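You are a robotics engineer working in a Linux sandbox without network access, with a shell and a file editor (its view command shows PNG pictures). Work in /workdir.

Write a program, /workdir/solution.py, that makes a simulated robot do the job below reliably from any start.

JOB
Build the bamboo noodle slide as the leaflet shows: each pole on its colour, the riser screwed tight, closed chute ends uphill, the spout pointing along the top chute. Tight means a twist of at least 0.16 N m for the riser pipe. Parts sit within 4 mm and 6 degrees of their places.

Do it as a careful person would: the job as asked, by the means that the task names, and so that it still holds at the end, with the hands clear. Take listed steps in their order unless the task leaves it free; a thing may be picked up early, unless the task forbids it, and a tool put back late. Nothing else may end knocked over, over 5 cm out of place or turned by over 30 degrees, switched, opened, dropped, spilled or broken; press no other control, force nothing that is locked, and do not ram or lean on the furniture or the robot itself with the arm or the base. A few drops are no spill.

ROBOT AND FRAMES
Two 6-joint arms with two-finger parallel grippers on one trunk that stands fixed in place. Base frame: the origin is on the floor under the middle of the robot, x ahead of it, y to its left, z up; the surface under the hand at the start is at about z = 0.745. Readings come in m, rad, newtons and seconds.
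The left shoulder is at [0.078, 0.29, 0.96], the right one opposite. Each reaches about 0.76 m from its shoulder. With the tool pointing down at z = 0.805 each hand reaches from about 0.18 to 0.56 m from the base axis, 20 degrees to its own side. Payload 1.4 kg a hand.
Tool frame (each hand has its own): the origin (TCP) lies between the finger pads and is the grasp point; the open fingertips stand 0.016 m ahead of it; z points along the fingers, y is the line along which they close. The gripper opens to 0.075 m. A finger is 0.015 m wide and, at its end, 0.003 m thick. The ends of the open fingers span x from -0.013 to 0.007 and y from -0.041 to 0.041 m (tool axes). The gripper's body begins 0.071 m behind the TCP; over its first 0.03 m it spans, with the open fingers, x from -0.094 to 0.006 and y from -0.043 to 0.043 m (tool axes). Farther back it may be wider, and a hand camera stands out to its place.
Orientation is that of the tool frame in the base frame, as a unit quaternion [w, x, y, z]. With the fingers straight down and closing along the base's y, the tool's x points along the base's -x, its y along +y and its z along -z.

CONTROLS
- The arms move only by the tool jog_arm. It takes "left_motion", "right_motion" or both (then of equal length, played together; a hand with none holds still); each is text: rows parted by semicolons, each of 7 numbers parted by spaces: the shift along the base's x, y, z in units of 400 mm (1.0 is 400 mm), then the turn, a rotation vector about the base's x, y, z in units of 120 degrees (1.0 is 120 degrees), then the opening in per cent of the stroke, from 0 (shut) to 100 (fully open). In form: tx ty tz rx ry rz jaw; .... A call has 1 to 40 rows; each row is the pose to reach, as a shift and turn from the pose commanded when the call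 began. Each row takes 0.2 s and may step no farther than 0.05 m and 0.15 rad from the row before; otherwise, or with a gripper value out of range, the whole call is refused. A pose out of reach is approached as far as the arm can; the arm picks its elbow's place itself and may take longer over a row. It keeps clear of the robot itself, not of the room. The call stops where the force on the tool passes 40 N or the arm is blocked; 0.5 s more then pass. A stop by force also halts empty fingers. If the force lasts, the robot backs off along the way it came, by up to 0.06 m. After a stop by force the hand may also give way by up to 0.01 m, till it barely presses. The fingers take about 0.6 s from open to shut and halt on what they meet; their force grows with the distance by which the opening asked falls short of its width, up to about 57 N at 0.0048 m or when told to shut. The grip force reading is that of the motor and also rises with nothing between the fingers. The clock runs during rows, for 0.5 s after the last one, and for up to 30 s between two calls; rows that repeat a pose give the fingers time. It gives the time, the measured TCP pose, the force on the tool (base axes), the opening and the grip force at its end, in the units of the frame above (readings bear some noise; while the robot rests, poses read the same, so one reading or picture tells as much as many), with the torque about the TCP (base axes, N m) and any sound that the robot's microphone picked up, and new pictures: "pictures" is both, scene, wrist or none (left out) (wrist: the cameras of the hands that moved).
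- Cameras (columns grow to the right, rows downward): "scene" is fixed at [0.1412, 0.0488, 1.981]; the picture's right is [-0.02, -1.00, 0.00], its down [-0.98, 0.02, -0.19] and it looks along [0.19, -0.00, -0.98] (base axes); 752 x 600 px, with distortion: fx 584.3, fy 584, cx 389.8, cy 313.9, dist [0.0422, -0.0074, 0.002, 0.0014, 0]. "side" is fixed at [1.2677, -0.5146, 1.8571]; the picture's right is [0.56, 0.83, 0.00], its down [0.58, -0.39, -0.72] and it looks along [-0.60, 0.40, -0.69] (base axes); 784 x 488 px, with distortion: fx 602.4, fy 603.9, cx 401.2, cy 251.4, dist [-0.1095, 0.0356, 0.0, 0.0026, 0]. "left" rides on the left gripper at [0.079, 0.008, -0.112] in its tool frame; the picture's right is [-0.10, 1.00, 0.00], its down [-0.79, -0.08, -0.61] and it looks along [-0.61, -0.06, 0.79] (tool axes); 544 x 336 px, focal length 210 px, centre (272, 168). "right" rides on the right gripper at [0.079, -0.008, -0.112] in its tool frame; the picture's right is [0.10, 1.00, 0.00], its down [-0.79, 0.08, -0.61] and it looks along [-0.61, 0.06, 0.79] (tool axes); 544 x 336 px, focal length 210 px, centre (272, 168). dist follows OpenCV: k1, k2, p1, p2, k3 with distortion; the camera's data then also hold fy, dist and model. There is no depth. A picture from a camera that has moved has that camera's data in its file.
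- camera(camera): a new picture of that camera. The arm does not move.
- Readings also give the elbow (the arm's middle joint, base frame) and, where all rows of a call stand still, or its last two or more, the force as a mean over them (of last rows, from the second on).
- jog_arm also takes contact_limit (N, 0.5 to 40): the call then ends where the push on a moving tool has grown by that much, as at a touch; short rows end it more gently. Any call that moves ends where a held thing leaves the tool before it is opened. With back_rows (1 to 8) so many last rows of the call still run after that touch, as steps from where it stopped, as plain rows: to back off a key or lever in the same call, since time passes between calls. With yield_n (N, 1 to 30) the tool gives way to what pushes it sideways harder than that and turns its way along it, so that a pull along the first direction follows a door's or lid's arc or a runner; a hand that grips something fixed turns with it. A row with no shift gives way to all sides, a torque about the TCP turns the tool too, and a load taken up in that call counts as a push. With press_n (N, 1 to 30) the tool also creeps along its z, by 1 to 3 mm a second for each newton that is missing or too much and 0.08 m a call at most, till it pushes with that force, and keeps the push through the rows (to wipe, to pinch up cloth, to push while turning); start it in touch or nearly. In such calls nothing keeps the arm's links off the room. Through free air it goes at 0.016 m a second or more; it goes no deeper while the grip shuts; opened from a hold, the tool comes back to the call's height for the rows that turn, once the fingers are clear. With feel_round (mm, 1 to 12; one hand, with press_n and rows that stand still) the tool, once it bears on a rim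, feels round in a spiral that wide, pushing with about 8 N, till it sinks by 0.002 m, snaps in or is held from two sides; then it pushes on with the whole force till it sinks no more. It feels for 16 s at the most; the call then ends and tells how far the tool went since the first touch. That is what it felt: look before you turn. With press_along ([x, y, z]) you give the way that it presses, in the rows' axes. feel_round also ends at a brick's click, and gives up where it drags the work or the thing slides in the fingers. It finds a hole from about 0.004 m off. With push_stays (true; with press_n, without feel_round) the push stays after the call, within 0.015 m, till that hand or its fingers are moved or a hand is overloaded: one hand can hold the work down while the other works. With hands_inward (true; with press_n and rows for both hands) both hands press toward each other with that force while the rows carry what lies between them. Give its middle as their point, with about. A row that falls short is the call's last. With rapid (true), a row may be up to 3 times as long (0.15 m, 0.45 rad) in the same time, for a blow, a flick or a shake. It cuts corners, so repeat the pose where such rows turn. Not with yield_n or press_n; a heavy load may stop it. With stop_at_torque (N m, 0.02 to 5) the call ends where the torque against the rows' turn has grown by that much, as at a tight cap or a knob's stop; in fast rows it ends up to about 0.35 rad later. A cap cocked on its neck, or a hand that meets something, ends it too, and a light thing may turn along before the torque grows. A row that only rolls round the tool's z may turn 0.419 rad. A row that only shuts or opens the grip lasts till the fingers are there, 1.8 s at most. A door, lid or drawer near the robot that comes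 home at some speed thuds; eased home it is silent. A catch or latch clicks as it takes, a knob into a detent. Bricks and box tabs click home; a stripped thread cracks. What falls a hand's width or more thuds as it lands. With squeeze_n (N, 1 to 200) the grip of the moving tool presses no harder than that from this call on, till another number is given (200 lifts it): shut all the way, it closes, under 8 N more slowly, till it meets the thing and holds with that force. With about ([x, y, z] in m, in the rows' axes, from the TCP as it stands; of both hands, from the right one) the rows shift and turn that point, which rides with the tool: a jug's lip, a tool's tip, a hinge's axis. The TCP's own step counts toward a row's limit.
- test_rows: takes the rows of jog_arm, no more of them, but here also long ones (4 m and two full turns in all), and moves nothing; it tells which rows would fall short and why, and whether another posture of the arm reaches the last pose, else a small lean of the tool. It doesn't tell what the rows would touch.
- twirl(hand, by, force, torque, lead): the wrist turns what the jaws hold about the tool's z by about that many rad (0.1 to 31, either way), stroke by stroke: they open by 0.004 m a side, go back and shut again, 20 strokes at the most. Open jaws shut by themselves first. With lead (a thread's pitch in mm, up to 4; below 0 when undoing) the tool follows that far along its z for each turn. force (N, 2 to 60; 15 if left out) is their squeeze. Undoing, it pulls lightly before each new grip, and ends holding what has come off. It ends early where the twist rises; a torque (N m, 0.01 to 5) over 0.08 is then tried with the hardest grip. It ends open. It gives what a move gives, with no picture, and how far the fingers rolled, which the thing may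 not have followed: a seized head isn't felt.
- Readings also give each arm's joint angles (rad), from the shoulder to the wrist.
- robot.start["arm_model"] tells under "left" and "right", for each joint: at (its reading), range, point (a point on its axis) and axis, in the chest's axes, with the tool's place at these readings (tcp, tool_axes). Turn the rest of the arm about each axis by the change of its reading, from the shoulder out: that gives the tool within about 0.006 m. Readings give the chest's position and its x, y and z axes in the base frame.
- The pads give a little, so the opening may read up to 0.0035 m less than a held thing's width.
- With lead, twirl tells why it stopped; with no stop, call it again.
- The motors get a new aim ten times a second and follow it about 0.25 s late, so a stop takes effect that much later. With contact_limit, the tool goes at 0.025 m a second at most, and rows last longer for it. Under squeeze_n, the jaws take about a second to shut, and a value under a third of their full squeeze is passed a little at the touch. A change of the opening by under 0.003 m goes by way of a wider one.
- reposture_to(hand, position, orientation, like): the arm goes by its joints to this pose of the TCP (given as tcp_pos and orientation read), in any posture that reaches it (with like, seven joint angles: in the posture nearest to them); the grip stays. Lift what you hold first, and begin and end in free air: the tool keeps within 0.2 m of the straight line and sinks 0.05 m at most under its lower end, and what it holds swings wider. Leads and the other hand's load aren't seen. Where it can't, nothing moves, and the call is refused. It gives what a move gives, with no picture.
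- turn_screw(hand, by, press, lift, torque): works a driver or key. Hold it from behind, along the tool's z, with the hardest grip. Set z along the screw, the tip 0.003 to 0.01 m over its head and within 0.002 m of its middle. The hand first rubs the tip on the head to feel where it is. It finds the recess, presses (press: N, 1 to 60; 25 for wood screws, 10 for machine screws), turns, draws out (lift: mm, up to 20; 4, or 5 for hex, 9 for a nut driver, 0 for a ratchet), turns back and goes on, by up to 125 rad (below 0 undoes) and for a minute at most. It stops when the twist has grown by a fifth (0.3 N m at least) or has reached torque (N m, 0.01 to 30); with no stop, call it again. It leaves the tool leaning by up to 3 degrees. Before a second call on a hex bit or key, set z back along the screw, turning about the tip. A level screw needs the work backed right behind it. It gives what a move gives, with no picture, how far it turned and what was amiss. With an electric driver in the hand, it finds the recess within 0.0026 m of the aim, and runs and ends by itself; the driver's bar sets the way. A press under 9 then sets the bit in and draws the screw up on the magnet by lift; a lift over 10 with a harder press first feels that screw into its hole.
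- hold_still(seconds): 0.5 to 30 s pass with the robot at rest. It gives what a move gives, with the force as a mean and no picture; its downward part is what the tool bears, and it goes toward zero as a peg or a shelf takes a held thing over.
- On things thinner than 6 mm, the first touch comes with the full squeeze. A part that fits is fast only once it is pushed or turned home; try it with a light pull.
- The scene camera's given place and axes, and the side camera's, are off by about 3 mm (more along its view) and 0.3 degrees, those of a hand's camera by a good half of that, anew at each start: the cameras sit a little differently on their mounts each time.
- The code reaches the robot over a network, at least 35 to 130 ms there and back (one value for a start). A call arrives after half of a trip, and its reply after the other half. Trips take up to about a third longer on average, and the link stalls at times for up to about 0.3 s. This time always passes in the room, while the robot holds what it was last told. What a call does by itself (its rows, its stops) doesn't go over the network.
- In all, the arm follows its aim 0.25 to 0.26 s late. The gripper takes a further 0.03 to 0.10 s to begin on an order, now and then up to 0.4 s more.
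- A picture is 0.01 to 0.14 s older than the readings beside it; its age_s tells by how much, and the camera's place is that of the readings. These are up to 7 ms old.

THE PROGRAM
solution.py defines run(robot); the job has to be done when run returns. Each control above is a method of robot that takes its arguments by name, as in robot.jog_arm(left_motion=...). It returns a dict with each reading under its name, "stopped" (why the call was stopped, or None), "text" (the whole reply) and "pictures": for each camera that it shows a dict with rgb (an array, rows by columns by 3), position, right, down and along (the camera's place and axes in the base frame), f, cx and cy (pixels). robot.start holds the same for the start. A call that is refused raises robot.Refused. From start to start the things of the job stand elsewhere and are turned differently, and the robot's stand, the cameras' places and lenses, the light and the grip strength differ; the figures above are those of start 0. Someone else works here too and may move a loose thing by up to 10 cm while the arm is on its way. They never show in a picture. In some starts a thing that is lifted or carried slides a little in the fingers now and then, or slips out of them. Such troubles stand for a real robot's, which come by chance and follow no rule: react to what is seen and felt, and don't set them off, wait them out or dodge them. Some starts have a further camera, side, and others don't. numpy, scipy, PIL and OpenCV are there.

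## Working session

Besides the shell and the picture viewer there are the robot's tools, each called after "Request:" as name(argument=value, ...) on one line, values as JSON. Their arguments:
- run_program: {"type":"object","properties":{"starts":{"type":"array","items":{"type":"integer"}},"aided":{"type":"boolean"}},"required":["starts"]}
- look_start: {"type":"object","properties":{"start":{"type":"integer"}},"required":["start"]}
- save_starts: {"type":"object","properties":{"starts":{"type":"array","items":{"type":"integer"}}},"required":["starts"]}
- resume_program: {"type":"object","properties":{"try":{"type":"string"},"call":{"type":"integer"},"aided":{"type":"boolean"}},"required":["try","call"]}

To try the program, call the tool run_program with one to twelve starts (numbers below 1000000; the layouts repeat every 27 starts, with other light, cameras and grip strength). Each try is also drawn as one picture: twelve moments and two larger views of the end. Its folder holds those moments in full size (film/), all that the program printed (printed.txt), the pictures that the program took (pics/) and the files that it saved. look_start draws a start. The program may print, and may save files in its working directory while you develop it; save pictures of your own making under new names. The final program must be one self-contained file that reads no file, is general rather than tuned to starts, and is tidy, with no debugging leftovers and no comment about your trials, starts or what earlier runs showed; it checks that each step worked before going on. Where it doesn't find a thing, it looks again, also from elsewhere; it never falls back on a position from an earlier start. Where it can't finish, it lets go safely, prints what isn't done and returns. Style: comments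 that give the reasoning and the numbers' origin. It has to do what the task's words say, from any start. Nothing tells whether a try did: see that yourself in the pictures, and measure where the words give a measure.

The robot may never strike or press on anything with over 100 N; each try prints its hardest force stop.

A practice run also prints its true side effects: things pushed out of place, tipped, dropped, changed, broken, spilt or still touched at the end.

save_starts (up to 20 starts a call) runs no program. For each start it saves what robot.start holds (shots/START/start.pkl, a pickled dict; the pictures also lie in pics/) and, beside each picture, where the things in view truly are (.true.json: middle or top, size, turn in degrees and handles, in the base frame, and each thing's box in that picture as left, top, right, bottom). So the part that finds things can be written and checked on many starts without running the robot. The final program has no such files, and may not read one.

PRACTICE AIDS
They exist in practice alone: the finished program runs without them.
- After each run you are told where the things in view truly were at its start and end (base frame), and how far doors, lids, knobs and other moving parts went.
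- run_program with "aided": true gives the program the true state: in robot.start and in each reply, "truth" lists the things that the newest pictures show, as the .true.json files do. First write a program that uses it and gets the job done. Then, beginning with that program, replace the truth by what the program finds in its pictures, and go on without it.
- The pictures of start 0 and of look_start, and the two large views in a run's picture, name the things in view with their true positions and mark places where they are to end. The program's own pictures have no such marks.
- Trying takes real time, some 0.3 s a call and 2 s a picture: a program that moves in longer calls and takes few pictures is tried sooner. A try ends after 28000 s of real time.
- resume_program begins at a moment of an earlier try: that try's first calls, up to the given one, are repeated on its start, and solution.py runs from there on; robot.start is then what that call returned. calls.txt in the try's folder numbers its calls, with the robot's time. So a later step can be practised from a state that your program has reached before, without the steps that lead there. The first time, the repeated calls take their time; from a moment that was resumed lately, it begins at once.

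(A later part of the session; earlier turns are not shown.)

```bash
cd /workdir; cat m/50_world.py m/60_plan.py
```

```text
# ------------------------------------------------------------------------------------------- world

BENCH_SHAPE = Shape(box((0.15, -0.7, 0.7), (0.85, 1.0, TABLE_Z), "bench"))
SHELF = (-0.2, -0.42, TABLE_Z), (0.16, 0.42, 0.895)      # the arms stand on it
SHELF_SHAPE = Shape(box(*SHELF, "robot"))


class World:
    """The robot and the things around it, as far as they are known."""

    def __init__(self, start):
        self.belief = belief = Belief()
        self.arms = [Arm(belief, "left"), Arm(belief, "right")]
        self.read(start)
        self.surveying = True
        self.cameras = {}
        for name, picture in start["pictures"].items():
            camera = self.cameras[name] = Body(belief, name)
            camera.grey, camera.greys, camera.looks = None, [], 0
            arm = {a.name: a for a in self.arms}.get(name)
            if arm:
                mount = inv(arm.as_read(arm.q)) @ given_pose(picture)
                camera.put(arm, arm.pose() @ mount, spread([0.002] * 3, [0.003] * 3))
                arm.camera = camera
            else:
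                camera.put(None, given_pose(picture), spread(0.003, 0.003, 0.005, [0.004] * 3))
        self.board, self.rack, self.leaflet, self.riser, self.tub, self.strainer, self.spout = (
            Body(belief, name, kind()) for name, kind in (
                ("board", board_kind), ("rack", rack_kind), ("leaflet", leaflet_kind), ("riser", riser_kind),
                ("tub", tub_kind), ("strainer", strainer_kind), ("spout", spout_kind)))
        self.poles = {c: Body(belief, c + " pole", pole_kind(c)) for c in PEGS}
        self.chutes = {s: Body(belief, s + " chute", chute_kind(s)) for s in CHUTE_LONG}
        self.forks = [Body(belief, "fork", fork_kind()) for _ in PEGS]
        self.things = [self.board, self.rack, self.leaflet, self.riser, self.tub, self.strainer, self.spout,
                       *self.poles.values(), *self.chutes.values(), *self.forks]

    def read(self, reply):
        for arm in self.arms:
            arm.read(reply)

    def other(self, arm):
        return self.arms[arm is self.arms[0]]

    def known(self, but=()):
        return [b for b in self.things if b.T is not None and b not in but]

    def robot_shapes(self, camera):
        fingers = [f for arm in self.arms for f in arm.fingers()]
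        return fingers + [s for arm in self.arms for s in arm.hull(arm is not camera.parent)]

    def rays(self, view, first):
        return Rays(view, first + view.robot + [(BENCH_SHAPE, np.eye(4)), (SHELF_SHAPE, np.eye(4))])

    def scenery(self, but=()):
        return [(b.kind.shape, b.pose()) for b in self.known(but)]

    def balance(self, view):
        """Learns the camera's colour for the bench: the commonest near-grey where it should be."""
        bare = self.rays(view, self.scenery()).image(6)[1] == BENCH
        L = np.log(cv2.blur(view.rgb, (3, 3))[::6, ::6][bare] + 4)
        chroma, middle = -np.diff(L), np.zeros(2)
        for width in (0.22, 0.12, 0.07):
            near = (norm(chroma - middle) < width) & (L[:, 1] > 3.6) & (L[:, 1] < 5.2)
            if near.sum() < 30:
                break
            middle = np.median(chroma[near], 0)
        else:
            level = np.percentile(L[near, 1], 60)
            view.camera.greys.append((near.sum(), level + middle[0], level, level - middle[1]))
        greys = np.array(view.camera.greys or [(1, 4.4, 4.4, 4.4)])
        view.camera.grey = np.average(greys[:, 1:], 0, greys[:, 0]).astype(np.float32)

    def view(self, name, picture):
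        view = View(picture, self.cameras[name])
        view.robot, view.camera.lens = self.robot_shapes(view.camera), view
        if len(view.camera.greys) < 8:
            self.balance(view)
        return view

    def observe(self, view):
        """Corrects the whole belief by a picture of the present moment."""
        camera, belief, bodies = view.camera, self.belief, self.known()
        taken = np.zeros(len(belief.P))
        camera.looks += 1
        reach, doubted = 30, set()
        for last in (False, False, False, True):
            view.T, view.robot = camera.pose(), self.robot_shapes(camera)
            shapes = self.scenery()
            rays = self.rays(view, shapes)
            nodes = list(enumerate(bodies))
            if camera.parent and camera.looks <= 4:
                # Its own fingers show how a hand's camera sits on its mount.
                first = len(bodies) + 2 * self.arms.index(camera.parent)
                nodes += [(first, camera.parent), (first + 1, camera.parent)]
            pairs = [(node, Trace(rays, i, *(shapes + view.robot)[i])) for i, node in nodes if node not in doubted]
            pairs = [(node, trace) for node, trace in pairs if trace.count >= 8]
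            if not pairs:
                return view
            back, moves = adjoint(inv(view.T)), camera.jacobian()
            step, loss, ys = align([t for _, t in pairs], [back @ (node.jacobian() - moves) for node, _ in pairs],
                                   belief.P, taken, reach)
            belief.correct(step - taken)
            taken = step
            widest = max(trace.reach for _, trace in pairs)
            reach = max(2, widest / 3)
            for (node, trace), y in zip(pairs, ys):
                hits, count = trace.confirmed(y)
                view.seen[node] = hits, count
            failed = {node for node, _ in pairs if node in bodies and view.seen[node][0] < 0.3 * view.seen[node][1]}
            if widest < 4:
                if not failed:
                    break
                doubted |= failed
        belief.P -= loss
        belief.P = (belief.P + belief.P.T) / 2
        view.T = camera.pose()
        return view



    def foresee(self, arm, q, bodies, A):
        """The variance of A times the state that would be left after a look from this posture."""
        camera, known, P = arm.camera, self.known(), self.belief.P
        now, arm.q = arm.q, q
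        view = copy.copy(camera.lens)
        view.T, view.robot = camera.pose(), self.robot_shapes(camera)
        rays, moves = self.rays(view, self.scenery()), camera.jacobian()
        arm.q = now
        for body in bodies:
            trace = Trace(rays, known.index(body), body.kind.shape, body.pose())
            if trace.count >= 8:
                JP = np.pad(adjoint(inv(view.T)) @ (body.jacobian() - moves), ((0, 1), (0, 0)))
                S, JP = JP @ P @ JP.T + trace.floor, JP @ P
                H = (trace.J.T * trace.weight * trace.telling / 2) @ trace.J
                P = P - JP.T @ np.linalg.solve(np.eye(7) + H @ S, H) @ JP
        return np.trace(A @ P @ A.T)
# ---------------------------------------------------------------------------------------- planning

FURNITURE = [block(*SHELF), drum(0.045, 0.8, 2.0, -0.01),
             drum(0.06, 0.8, 1.0, 0.06, 0.3), drum(0.06, 0.8, 1.0, 0.06, -0.3),
             # Other people's work stands beyond these lines.
             block((0.15, 0.78, 0.6), (2, 2, 1.05)), block((0.15, -2, 0.6), (2, -0.7, 1.05))]
FAR = 0.04                                    # larger gaps are not told apart
JOINT_REACH = np.array([0.5, 0.5, 0.45, 0.3, 0.22, 0.14])     # rough lever of each joint


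def gaps(solids, points, radii):
    """Gap between each ball and the nearest solid; points is (..., balls, 3)."""
    P, r = points.reshape(-1, 3), np.broadcast_to(radii, points.shape[:-1]).ravel()
    gap = np.full(len(P), FAR)
    if not len(P):
        return gap.reshape(points.shape[:-1])
    lo, hi = (P - r[:, None] - FAR).T.copy(), (P + r[:, None] + FAR).T.copy()
    least, most = lo.min(1), hi.max(1)
    for T, half, corner, pad in solids:
        extent = np.abs(T[:3, :3]) @ half + pad
        a, b = T[:3, 3] - extent, T[:3, 3] + extent
        if (a > most).any() or (b < least).any():
            continue
        k = np.flatnonzero((lo[2] < b[2]) & (lo[1] < b[1]) & (hi[1] > a[1]) & (lo[0] < b[0]) & (hi[0] > a[0]))
        d = np.abs((P[k] - T[:3, 3]) @ T[:3, :3]) - half + [corner, corner, 0]
        flat = np.hypot(*np.maximum(d[:, :2], 0).T) + np.minimum(d[:, :2].max(1), 0) - corner
        full = np.hypot(np.maximum(flat, 0), np.maximum(d[:, 2], 0)) + np.minimum(np.maximum(flat, d[:, 2]), 0)
        gap[k] = np.minimum(gap[k], full - pad - r[k])
    return gap.reshape(points.shape[:-1])


def placed(solids, T):
    return [s._replace(T=T @ s.T) for s in solids]


def capsule(a, b, r):
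    return Solid(along(a, b), np.array([0, 0, math.dist(a, b) / 2]), 0.0, r)


def arm_solids(arm, q, opening):
    frames = arm.links(q)
    solids = [s for link, a, b, r in RODS + [UPPER_ARM] for s in placed([capsule(a, b, r)], frames[link])]
    hand = [block((-0.094, -0.048, -0.098), (0.007, 0.048, -0.066))]
    for (z0, back, thick), (z1, _, _) in zip(FINGER, FINGER[1:]):
        hand += [block((back, y, z0), (0.007, y + thick, z1)) for y in (opening / 2, -opening / 2 - thick)]
    return solids + placed(hand, frames[6])


ARM_BALLS = [(link, beads(a, b, r)) for link, a, b, r in RODS if link < 6]
FINGER_COUNT = 2 * len(FINGER_BALLS)


class Room:
    """What one arm has to keep off."""

    def __init__(self, world, arm, but=(), extra=(), alone=False):
        self.arm, other = arm, world.other(arm)
        bodies = [b for b in world.known(but) if b.parent is not arm and not (alone and b.parent is other)]
        self.solids = FURNITURE + [s for b in bodies for s in placed(b.kind.solids, b.pose())] + list(extra)
        if not alone:
            self.solids += arm_solids(other, other.q, other.width)
        self.opaque = list(self.solids)
        # As long as things are missing, the room that they may take up is shunned.
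        if world.leaflet.T is None or world.rack.T is None:
            self.solids.append(block((0.55 if world.rack.T is not None else 0.39, -1, 0.6), (2, 1, 1.03)))
        if world.surveying:
            self.solids.append(block((0.15, -1, 0.6), (2, 1, 0.8 if world.board.T is not None else 0.87)))

    def gap(self, q, opening, load=None):
        """Least gap at each posture. The load is given as balls in the tool frame.

        The fingertips are placed more exactly than the rest, which therefore counts as fatter."""
        frames = self.arm.links(q)
        balls = hand_balls(0.0)
        balls[FINGER_COUNT:, 3] += 0.003
        part = np.zeros(len(balls))
        part[:FINGER_COUNT] = np.sign(balls[:FINGER_COUNT, 1]) / 2
        if load is not None:
            balls, part = np.vstack([balls, load]), np.r_[part, np.zeros(len(load))]
        tool = frames[..., 6, :, :]
        points = apply(tool, balls[:, :3]) + tool[..., None, :3, 1] * (np.asarray(opening)[..., None] * part)[..., None]
        upper = apply(inv(frames[..., 1, :, :]), points)
        upper[..., 2] -= upper[..., 2].clip(0, 0.264)
        own = (norm(upper) - balls[:, 3] - UPPER_ARM[3]).min(-1)
        points = np.concatenate([points] + [apply(frames[..., k, :, :], b[:, :3]) for k, b in ARM_BALLS], -2)
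        radii = np.concatenate([balls[:, 3]] + [b[:, 3] + 0.005 for _, b in ARM_BALLS])
        # Heights are known best of all, so for the fingertips a gap to the bench counts threefold.
        over = points[..., 2] - radii - TABLE_Z
        over[..., :FINGER_COUNT] *= 3
        return np.minimum(np.minimum(gaps(self.solids, points, radii), over).min(-1), own)


def load_balls(arm):
    if arm.load is None:
        return None
    balls = arm.load.kind.balls
    return np.c_[apply(arm.load.T, balls[:, :3]), balls[:, 3]]


def span(a, b):
    return norm((b - a) * JOINT_REACH)


def route(room, start, goal, opening, load=None):
    """Postures between which the arm can move straight by its joints, or None.

    The straight way is tried first, then the shortest way through postures strewn around it."""
    arm, ends = room.arm, np.array([start, goal])
    at_ends = room.gap(ends, opening, load)

    def clear(q):
        # 18 mm are kept for the arm's lag, and less only next to an end that has less.
        wanted = np.minimum(0.018, (at_ends - 0.002 + 0.08 * span(q[:, None], ends)).min(1))
        return room.gap(q, opening, load) > wanted

    def joined(a, b):
        return clear(np.linspace(a, b, int(span(a, b) / 0.012) + 2)).all()

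    if joined(start, goal):
        return ends
    rng = np.random.default_rng(0)
    for count in (500, 2500):
        share = rng.uniform(-0.6, 1.6, (count, 1)).clip(0, 1)
        q = start + share * (goal - start)
        size = rng.uniform(0.02, 0.2 if count < 1000 else 0.3, (count, 1))
        away = size * (unit(rng.normal(size=(count, 3))) + 0.6 * UP)
        lifted, ok = arm.solve(shift(*away.T) @ arm.links(q)[:, 6])
        bent = q + rng.normal(size=(count, 6)) * size * [2, 2, 2, 3, 2, 2] - size * [0, 2, 0, 0, 0, 0]
        nodes = np.vstack([lifted[ok], bent[arm.slack(bent) > 0.05]])
        nodes = rng.permutation(nodes[nodes[:, 2] > 0.55])
        nodes = np.vstack([ends, nodes[clear(nodes)][:count // 4]])
        length = span(nodes[:, None], nodes)
        cost, tried = length + length ** 2 + 0.01, set()
        for _ in range(count // 3):
            before = dijkstra(cost, indices=0, return_predecessors=True)[1]
            if before[1] < 0:
                break
            way = [1]
            while way[-1]:
                way.append(before[way[-1]])
            for i, j in zip(way, way[1:]):
                if (i, j) not in tried and not joined(nodes[i], nodes[j]):
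                    cost[i, j] = cost[j, i] = 0
                    break
                tried.add((i, j))
            else:
                short = [0]
                while short[-1] != 1:
                    short.append(next(k for k, k2 in zip(way, way[1:])
                                      if k2 == short[-1] or joined(nodes[short[-1]], nodes[k])))
                return nodes[short]
    return None


def strain(arm, q):
    """Cost of a posture near a joint's stop or with the elbow nearly straight."""
    return np.maximum(0.3 - arm.slack(q), 0) * 3 + np.maximum(0.9 - q[..., 2], 0) * 2


def crowding(gap):
    return np.where(gap > 0.002, 0.004 / np.maximum(gap, 0.002) - 0.1, np.inf)


def nearest_rest(kind, T):
    return min(kind.rests, key=lambda rest: angle_between(rest[2, :3], T[2, :3]))


RISE, BACK_OFF = 0.04, 0.055


class Holds:
    """What each grip on a part costs one arm while the part is at the pose T.

    Taking and putting down are the same path, run both ways: the open hand comes in or leaves
    along its own z or upright, and the closed hand lifts or lowers the part upright."""

    def __init__(self, world, arm, part, T, extra=(), supported=True):
        kind = part.kind
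        self.arm, self.grips = arm, kind.grips
        room = Room(world, arm, [part], extra, alone=True)
        self.tool = T @ kind.copies[:, None] @ np.array([g.T for g in kind.grips])
        width, opening, cost = (np.broadcast_to([g[k] for g in kind.grips], self.tool.shape[:2]) for k in (1, 2, 3))
        self.q, ok = arm.solve(self.tool, 0.07)
        self.cost, self.way_in = np.full(ok.shape, np.inf), np.zeros(ok.shape + (3,))
        own = placed(kind.solids, T)
        balls = hand_balls(0.0)[FINGER_COUNT:]
        ok[ok] = gaps(own, apply(self.tool[ok], balls[:, :3]), balls[:, 3]).min(-1) > 0.004
        gap = room.gap(self.q[ok], opening[ok])
        ok[ok] = gap > 0.002
        gap, tool = gap[gap > 0.002], self.tool[ok]

        def sweep(way, jaws, shares):
            q, fine = arm.solve(shift(*np.moveaxis(way * np.array(shares)[:, None, None], -1, 0)) @ tool)
            return np.where(fine.all(0), room.gap(q, jaws).min(0), -1), q[-1]

        ways = np.array([-BACK_OFF * tool[:, :3, 2], np.tile(BACK_OFF * UP, (len(tool), 1))])
        free = np.array([sweep(way, opening[ok], (0.25, 0.5, 0.75, 1))[0] for way in ways])
        # Upright, the fingers only get clear of the part if they hold it near its top.
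        top = apply(T, kind.shape.points)[:, 2].max()
        free[1, (tool[:, 2, 3] < top - 0.035) | (np.abs(tool[:, 2, 1]) > 0.1)] = -1
        self.way_in[ok] = ways[(free[1] > free[0] + 0.002) * 1, np.arange(len(tool))]
        gap, worst = np.minimum(gap, free.max(0)), strain(arm, self.q[ok])
        if supported:
            lifted, q = sweep(ways[1] * RISE / BACK_OFF, width[ok], (0.5, 1))
            gap, worst = np.minimum(gap, lifted), np.maximum(worst, strain(arm, q))
        self.cost[ok] = cost[ok] / 2 + crowding(gap) + worst
        self.best = self.cost.min(0)
```

```bash
cd /workdir; cat m/65_find.py m/70_rig.py m/75_hands.py
```

```text
# ----------------------------------------------------------------------------------------- finding

BENCH_AREA = (0.16, -0.68), (0.82, 0.76)


class Clue:
    """What a picture shows that the known things do not explain."""

    def __init__(self, world, view, but):
        self.view, self.step = view, 2
        self.scenery = world.scenery(but)
        self.depth, paint, _ = (a.astype(np.float32) for a in world.rays(view, self.scenery).image(self.step))
        self.tint = view.tint(view.rgb[::self.step, ::self.step])
        known = paint > ROBOT
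        self.explained = np.maximum(likeness(self.tint, paint.astype(int)) * known, 0.25).astype(np.float32)
        # Paper is nearly as grey as the bench; its print tells it apart.
        light = self.tint[..., 2]
        busy = cv2.blur(np.minimum(np.abs(light - cv2.blur(light, (3, 3))) / 0.06, 1), (7, 7))
        other = cv2.dilate(((paint > BENCH) | (light > 0.9)).astype(np.uint8), np.ones((5, 5)))
        self.gains = {MATERIAL["paper"]: np.where(other, np.float32(-0.2), busy - 0.3)}

    def gain(self, paint):
        if paint not in self.gains:
            self.gains[paint] = cv2.GaussianBlur(likeness(self.tint, paint) - self.explained, (3, 3), 0.6)
        return self.gains[paint]

    def cover(self, shape, poses, count):
        """For each pose: how much better the picture is explained with the shape there, and how much
        of it is in sight. Both count as 1 for a shape that is fully seen and large enough."""
        points, normals, paint, area = shape.scatter(count)
        T = inv(self.view.T) @ poses
        P = apply(T, points)
        facing = -((normals @ np.swapaxes(T[:, :3, :3], 1, 2)) * P).sum(-1)
        pixels = np.maximum(facing, 0) * area * self.view.f[0] ** 2 / np.maximum(P[..., 2], 0.05) ** 3
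        uv = self.view.pixels(P) / self.step
        weight = pixels / (pixels.sum(1, keepdims=True) + 200)
        weight *= self.view.shows(P) & (sample(self.depth, np.round(uv)) > P[..., 2] - 0.012)
        gain = np.zeros(weight.shape)
        for m in set(paint):
            gain[:, paint == m] = sample(self.gain(m), uv[:, paint == m])
        return (weight * gain).sum(1), weight.sum(1)


def fit(world, shape, clues, T, covariance):
    """Moves a shape onto the edges of the pictures: its pose and the counts of Trace.confirmed."""
    taken, counts = np.zeros(6), np.zeros(2)
    for width, reach in ((1, None), (0.4, None), (0, 4), (0, 2.5)):
        at = T @ twist(taken)
        traces = [Trace(world.rays(c.view, [(shape, at)] + c.scenery), 0, shape, at) for c in clues]
        traces = [t for t in traces if t.count >= 8]
        if not traces:
            break
        jacobians = [adjoint(inv(t.view.T) @ at) for t in traces]
        if reach is None:
            # Many poses are tried at first, so that a nearer but wrong edge does not catch the fit.
            steps = np.random.default_rng(0).multivariate_normal(0 * taken, width ** 2 * covariance, 800, method="eigh")
            votes = np.zeros(len(steps))
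            for trace, J in zip(traces, jacobians):
                moves = (steps @ (trace.J[:, :6] @ J).T).astype(np.float32)
                trace.scan(np.clip(2.5 * moves.std() + 1, 2, 25))
                k = slice(None, None, trace.count // 120 + 1)
                miss = (trace.offset[k] - moves[:, k, None]) / (1 + trace.reach / 12)
                votes += (trace.score[k] / (1 + miss ** 2)).max(-1).mean(-1) * trace.count ** 0.5
            T = at @ twist(steps[votes.argmax()])
            continue
        for trace in traces:
            trace.floor[3:6, 3:6] += np.eye(3) * (0.5 / trace.view.f[0]) ** 2
        taken, _, ys = align(traces, jacobians, covariance, taken, reach)
        counts = np.sum([t.confirmed(y) for t, y in zip(traces, ys)], 0)
    return T @ twist(taken), counts


def level_under(world, xy, but):
    """Height of the surface that a thing at these places would rest on."""
    z = np.full(len(xy), TABLE_Z)
    for body in (world.board, world.rack):
        if body.T is not None and body not in but:
            plate = body.kind.solids[0]
            local = apply(inv(body.pose() @ plate.T), np.c_[xy, z])
            z[(np.abs(local[:, :2]) < plate.half[:2]).all(1)] = (body.pose() @ plate.T)[2, 3] + plate.half[2]
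    return z


Find = namedtuple("Find", "T merit cover edges")


def search(world, body, views, rests=None, area=BENCH_AREA, kind=None, yaws=None):
    """The pose within the area that explains the pictures best, or None if none is convincing.

    Colours pick a few places out of a grid of all places and turns; edges then decide."""
    kind = kind or body.kind
    shape, clues = kind.shape, [Clue(world, view, [body]) for view in views]
    others = [s for b in world.known([body]) for s in placed(b.kind.solids, b.pose())]
    step = np.clip(shape.radius / 5, 0.007, 0.018)
    places = np.c_[tuple(grid(*(np.arange(a, b, step) for a, b in zip(*area))))]
    paints = [m for m in set(shape.paint) if shape.areas[shape.paint == m].sum() > 0.2 * shape.areas.sum()]
    guesses = []
    for rest in rests or kind.rests[:1]:
        middle = apply(rest, shape.middle)
        period = 2 * PI if abs(rest[2, 2]) < 0.5 else kind.period
        swing = min(1.3 * step / shape.radius, 0.3) if period else 0.0

        def poses(x):
            return (shift(x[:, 0], x[:, 1], level_under(world, x[:, :2], [body])) @ turn(2, x[:, 2])
                    @ shift(-middle[0], -middle[1]) @ rest)

        def score(x, count):
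            return np.concatenate([sum(c.cover(shape, poses(part), count)[0] for c in clues)
                                   for part in np.array_split(x, len(x) // 3000 + 1)])

        # Only places where some picture has the right colour are worth turning the shape at.
        spots, hint = np.c_[places, level_under(world, places, [body]) + middle[2]], np.zeros(len(places))
        for clue in clues:
            P = apply(inv(clue.view.T), spots)
            best = cv2.dilate(np.max([clue.gain(m) for m in paints], 0), np.ones((3, 3)))
            hint += sample(best, clue.view.pixels(P) / clue.step) * clue.view.shows(P)
        k = np.argsort(-hint)[:1500]
        i, yaw = grid(k[hint[k] > 0.1], np.arange(*yaws or (0, period - 1e-6), swing) if period else [0.0])
        if not len(i):
            continue
        x = np.c_[places[i], yaw]
        x = x[np.argsort(-score(x, 60))[:400]]
        x = x[unlike(x, 2 * step, 2 * swing)[:16]]
        for size in (0.6, 0.3):
            moves = np.unique(np.c_[tuple(grid(*[(-1, 0, 1)] * 3))] * [step, step, swing] * size, axis=0)
            tried = x[:, None] + moves
            scores = score(tried.reshape(-1, 3), 160).reshape(len(x), -1)
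            x = tried[np.arange(len(x)), scores.argmax(1)]
        for k in np.argsort(-scores.max(1))[unlike(x[np.argsort(-scores.max(1))], 2 * step, 2 * swing)]:
            T = poses(x[k:k + 1])[0]
            if kind.balls is None or gaps(others, apply(T, kind.balls[:, :3]), kind.balls[:, 3]).min() > -0.014:
                guesses.append((scores[k].max(), T, swing))
    guesses.sort(key=lambda guess: -guess[0])

    def fitted(T, swing):
        A = adjoint(inv(T) @ shift(*apply(T, shape.middle)))
        return judge(world, shape, clues, T, A @ spread([0.7 * step] * 2, 0.0003, 0.003, 0.003, 0.7 * swing) @ A.T), swing

    finds = [fitted(T, swing) for value, T, swing in guesses[:6] if value > max(0.5 * guesses[0][0], 0.03)]
    if not finds:
        return None
    best, swing = max(finds, key=lambda find: find[0].merit)
    for _ in range(2 if best.edges < 0.8 else 0):
        best = max(best, fitted(best.T, swing)[0], key=lambda find: find.merit)
    return best if best.cover > 0.08 and best.edges > 0.45 else None


def judge(world, shape, clues, T, covariance):
    T, (hits, count) = fit(world, shape, clues, T, covariance)
    gain, sight = np.sum([c.cover(shape, T[None], 300) for c in clues], 0)[:, 0]
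    edges = hits / (count + 6)
    return Find(T, max(gain, 0) ** 0.5 * edges ** 2, gain / (sight + 0.15), edges)


def unlike(x, distance, angle):
    """Indices of the rows (x, y, turn) that are not close to an earlier one."""
    close = (norm(x[:, None, :2] - x[:, :2]) < distance) & (np.abs(wrap(x[:, None, 2] - x[:, 2])) <= angle)
    return np.flatnonzero(~np.tril(close, -1).any(1))


def find(world, body, views, **how):
    """Searches for a thing that is not yet known and takes it into the world."""
    found = search(world, body, views, **how) if body.T is None else None
    if found:
        body.put(None, found.T, np.zeros((6, 6)))
        body.loosen(body.lying(0.005, 0.02 + 0.001 / body.kind.shape.radius))
        body.found = found
    return bool(found)


def find_all(world, views):
    """Looks for all that is not yet known, large things first, since they explain most."""
    pipes = {**world.poles, "riser": world.riser}
    slots = {pipes[name]: shift(*at, RACK_THICK) for name, at in RACK_SLOTS.items()}
    full = world.rack.kind.pieces + [moved(T, piece) for pipe, T in slots.items() for piece in pipe.kind.pieces]
    if find(world, world.rack, views, kind=Kind(full, [])):
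        for pipe, T in slots.items():
            pipe.put(world.rack, world.rack.pose() @ T, spread(0.0007, 0.0007, 0.0003, 0.008, 0.008, 0))
    for body in [world.tub, world.strainer] + [world.chutes[s] for s in ("long", "medium", "short")] + [world.spout]:
        find(world, body, views)
    for fork in world.forks:
        if fork.T is None and not find(world, fork, views):
            break
    # The leaflet stands behind the board and faces the robot.
    x, y = world.board.T[:2, 3]
    find(world, world.leaflet, views, area=((x + 0.17, y - 0.35), (x + 0.55, y + 0.35)), yaws=(-0.4, 0.4))
# ------------------------------------------------------------------------------------------ moving

class Trouble(Exception):
    """A step did not go as planned."""


def paced(arm, postures, stride):
    """Rows along a fine row of postures. None is longer than its stride or than jog_arm allows."""
    T = arm.as_read(postures)
    rows = np.max([span(postures[:-1], postures[1:]) / stride, norm(np.diff(T[:, :3, 3], axis=0)) / 0.045,
                   norm(rotvec(T[1:] @ inv(T[:-1]))) / 0.13], 0)
    time = np.r_[0, np.cumsum(rows + 1e-9)]
    ticks = np.linspace(0, time[-1], math.ceil(time[-1]) + 1)[1:]
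    return np.stack([np.interp(ticks, time, joint) for joint in postures.T], -1)


def viewpoints(world, arm, target, near, far, margin, extra=(), through=(), steep=-0.2, count=2000):
    """Postures in free air from which the hand's camera has the point in clear sight."""
    rng = np.random.default_rng(arm.camera.looks)
    x, y = target[:2] - arm.shoulder[:2, 3]
    tool = aim(math.atan2(y, x) + rng.uniform(-1.5, 1.5, count), rng.uniform(-0.7, 1.4, count),
               rng.uniform(-1.8, 1.8, count) * rng.uniform(0, 1, count))
    # The fingers fill the lower half of the picture.
    ray = unit(np.c_[rng.uniform(-0.6, 0.6, count), rng.uniform(-0.5, -0.2, count), np.ones(count)])
    ray = (tool @ arm.camera.T)[:, :3, :3] @ ray[..., None] * rng.uniform(near, far, (count, 1, 1))
    eye = target - ray[..., 0]
    tool[:, :3, 3] = eye - tool[:, :3, :3] @ arm.camera.T[:3, 3]
    q, ok = arm.solve(tool, 0.15)
    ok &= unit(ray[..., 0])[:, 2] < -steep
    ok[ok] = Room(world, arm, extra=extra).gap(q[ok], arm.opening, load_balls(arm)) > margin
    line = eye[ok, None] + ray[ok, None, :, 0] * np.linspace(0.05, 0.9, 24)[:, None]
    return q[ok][gaps(Room(world, arm, through).opaque, line, 0.0).min(-1) > 0.002]


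class Rig:
    """Moves the robot and takes its pictures, and keeps the world up to date with both."""

    def __init__(self, robot):
        self.robot, self.world = robot, World(robot.start)
        self.fixed = [name for name, camera in self.world.cameras.items() if camera.parent is None]

    def shoot(self, name):
        return self.world.view(name, self.robot.camera(camera=name)["pictures"][name])

    def look(self, *names):
        return [self.world.observe(self.shoot(name)) for name in names]

    def jog(self, arm, postures, **options):
        """Plays the postures and tells why that was stopped, or None."""
        # The last row is repeated so that the arm is at rest when it is read.
        postures = np.vstack([postures, postures[-1:]])
        while len(postures):
            here, poses = arm.as_read(arm.aimed), arm.as_read(postures[:40])
            turns = rotvec(poses @ inv(here))
            n = max(1, np.cumprod(norm(turns) < 2.6).sum())
            rows = np.c_[(poses[:n, :3, 3] - here[:3, 3]) / 0.4, turns[:n] / (120 * DEG),
                         np.full(n, 100 * arm.opening / STROKE)]
            text = ";".join(" ".join("%.6f" % value for value in row) for row in rows)
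            self.reply = self.robot.jog_arm(**{arm.name + "_motion": text}, **options)
            self.world.read(self.reply)
            arm.aimed, postures = postures[n - 1], postures[n:]
            if self.reply["stopped"] or "press_n" in options:
                arm.aimed = arm.q
                return self.reply["stopped"]
        return None

    def jaws(self, arm, opening, **options):
        arm.opening = min(opening, STROKE)
        self.jog(arm, [arm.aimed], **options)

    def glide(self, arm, T, stride=0.012, **options):
        """Moves the tool along a straight line."""
        start = arm.links(arm.aimed)[6]
        q, ok = arm.solve(np.array([between(start, T, share) for share in np.linspace(0, 1, 17)]), 0.0)
        if not ok[1:].all():
            raise Trouble("a straight move is out of the %s arm's reach" % arm.name)
        return self.jog(arm, paced(arm, q, stride), **options)

    def settle(self, arm, T, about=(0, 0, 0), tolerance=0.0006):
        """Friction holds the arm some millimetres off its command; what is missing is added to it."""
        for _ in range(4):
            here = arm.pose()
            if math.dist(apply(here, about), apply(T, about)) < tolerance and norm(rotvec(T @ inv(here))) < 0.012:
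                break
            arm.aimed = arm.q
            self.glide(arm, T)

    def travel(self, arm, goal, but=()):
        """Moves to a posture by a way that keeps off everything; slowly where it is narrow."""
        room, load = Room(self.world, arm, but), load_balls(arm)
        opening = arm.width if arm.load else arm.opening
        way = route(room, arm.aimed, goal, opening, load)
        if way is None:
            raise Trouble("the %s arm finds no free way" % arm.name)
        rows = []
        for a, b in zip(way, way[1:]):
            fine = np.linspace(a, b, int(span(a, b) / 0.006) + 2)
            gap = minimum_filter1d(room.gap(fine, opening, load), 9)
            rows += list(paced(arm, fine, np.clip(1.2 * gap[1:], 0.012, 0.05))) + [b] * int(gap[-1] < 0.03)
        stop = self.jog(arm, rows)
        if stop:
            raise Trouble("the %s arm was stopped on its way: %s" % (arm.name, stop))

    def park(self, arm):
        """Folds the arm to its own side, out of the fixed cameras' sight of the bench."""
        rest = np.array([1.3 * arm.side, -0.6, 2.1, 0.9, 0, 0])
        if span(arm.aimed, rest) > 0.02:
            self.travel(arm, rest)

    def travel_to_any(self, arm, postures):
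        for q in postures[:4]:
            if route(Room(self.world, arm), arm.aimed, q, arm.opening, load_balls(arm)) is not None:
                self.travel(arm, q)
                return True
        return False

    def glance(self, arm, target, near=0.2, far=0.33, through=()):
        """Takes the hand's camera to a place near its present one from which it sees the point."""
        q = viewpoints(self.world, arm, np.asarray(target, float), near, far, 0.035, through=through, steep=0.5)
        moved_there = self.travel_to_any(arm, q[np.argsort(span(arm.q, q))[::max(1, len(q) // 12)]][1:])
        return self.look(arm.name) if moved_there else []
# ---------------------------------------------------------------------------------------- handling

Hold = namedtuple("Hold", "arm grip copy way_in")


def hold_of(holds, g):
    c = holds.cost[:, g].argmin()
    return Hold(holds.arm, holds.grips[g], c, holds.way_in[c, g])


class Site:
    """Where a part belongs: a pose on a support, and how far it slides down into it."""

    def __init__(self, support, local, depth):
        self.support, self.local, self.depth = support, local, depth

    def pose(self):
        return self.local if self.support is None else self.support.pose() @ self.local

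    def miss(self, part):
        """The part's pose in the site's frame."""
        return inv(self.pose()) @ part.pose()

    def doubt(self, part):
        """How the state moves the part against the site, as a twist about the part's foot."""
        J = part.jacobian() - (0 if self.support is None else self.support.jacobian())
        return adjoint(inv(part.pose())) @ J


class Hands(Rig):
    """Takes parts and puts them down."""

    def sight(self, arm):
        return self.look(arm.name, *self.fixed)

    def take(self, part, hold, squeeze=200):
        world, arm, grip = self.world, hold.arm, hold.grip
        local = part.kind.copies[hold.copy] @ grip.T
        arm.opening = grip.opening
        self.travel(arm, arm.solve(shift(*hold.way_in) @ part.pose() @ local)[0])
        views = self.look(arm.name)
        say('pregrasp', part.name, views[0].seen.get(part))
        self.glide(arm, part.pose() @ local, contact_limit=12)
        self.look(arm.name)
        say('at', untwist(inv(part.pose() @ local) @ arm.pose()))
        self.settle(arm, part.pose() @ local, tolerance=0.001)
        say('at', untwist(inv(part.pose() @ local) @ arm.pose()), arm.force)
        lies = part.pose() @ part.kind.copies[hold.copy]
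        self.jaws(arm, 0.0, squeeze_n=squeeze)
        say('shut', arm.width, grip.width, arm.force, self.reply[arm.name + '_grip_force'])
        # Shutting centres the part and squares it to the pads; along the pads it stays as it was.
        off = untwist(inv(arm.pose()) @ lies @ grip.T) * [1, 0, 1, 0, 1, 0]
        part.put(arm, arm.pose() @ twist(off) @ inv(grip.T), np.zeros((6, 6)))
        part.loosen(part.own(spread(0.0012, 0.0004, 0.0012, 0.015, 0.035, 0.025), arm.pose()))
        arm.load = part
        self.glide(arm, shift(z=RISE) @ arm.pose())
        v = self.sight(arm)
        say('lifted', arm.width, arm.force, untwist(part.T @ grip.T), [x.seen.get(part) for x in v])

    def watch(self, arm, part, site, extra=()):
        """Brings this arm's camera to where it best tells how the part stands to its site."""
        world = self.world
        target = apply(site.pose(), (0, 0, site.depth))
        bodies = [b for b in (part, site.support) if b]
        q = viewpoints(world, arm, target, 0.13, 0.3, 0.03, extra, bodies)[:14]
        A = site.doubt(part) * np.array([1, 1, 0.5, 0.03, 0.03, 0.03 * bool(part.kind.period)])[:, None]
        left = np.array([world.foresee(arm, posture, bodies, A) for posture in q])
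        say('watch', len(q), np.sqrt(np.sort(left)[:3]), np.sqrt(np.trace(A @ world.belief.P @ A.T)))
        return self.travel_to_any(arm, q[np.argsort(left)])

    def hover(self, part, site, hold, above=0.005):
        world, arm = self.world, hold.arm
        other, copy_ = world.other(arm), part.kind.copies[hold.copy]

        def tool(height):
            return shift(z=height) @ site.pose() @ copy_ @ inv(part.T)

        self.travel(arm, arm.solve(tool(max(RISE, site.depth + 0.02)))[0])
        self.sight(arm)
        self.glide(arm, tool(site.depth + above + 0.004))
        later = [s for T in (tool(0), shift(*hold.way_in) @ tool(0)) for s in arm_solids(arm, arm.solve(T)[0], hold.grip.opening)]
        eyes = [arm.name] + [other.name] * self.watch(other, part, site, later)
        for _ in range(3):
            v = self.look(*eyes)
            m = site.miss(part)
            A = site.doubt(part)
            say('hover', m[:3, 3] * 1e3, m[:2, 2] / DEG, np.sqrt(np.diag(A @ world.belief.P @ A.T))[:3] * 1e3, [x.seen.get(part) for x in v])
            if norm(m[:2, 3]) < 0.0008:
                break
            self.settle(arm, tool(site.depth + above), part.T[:3, 3])
        return tool, eyes

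    def release(self, part, site, hold):
        arm = hold.arm
        at = part.pose()
        self.jaws(arm, hold.grip.opening)
        arm.load = None
        if not part.kind.period:
            at = at @ turn(2, -heading(inv(site.pose()) @ at))
        part.put(site.support, at, spread([0.0015] * 3, 0.02, 0.02, 0.03 * bool(part.kind.period)))
        self.look(arm.name)
        self.glide(arm, shift(*hold.way_in) @ arm.pose())
```

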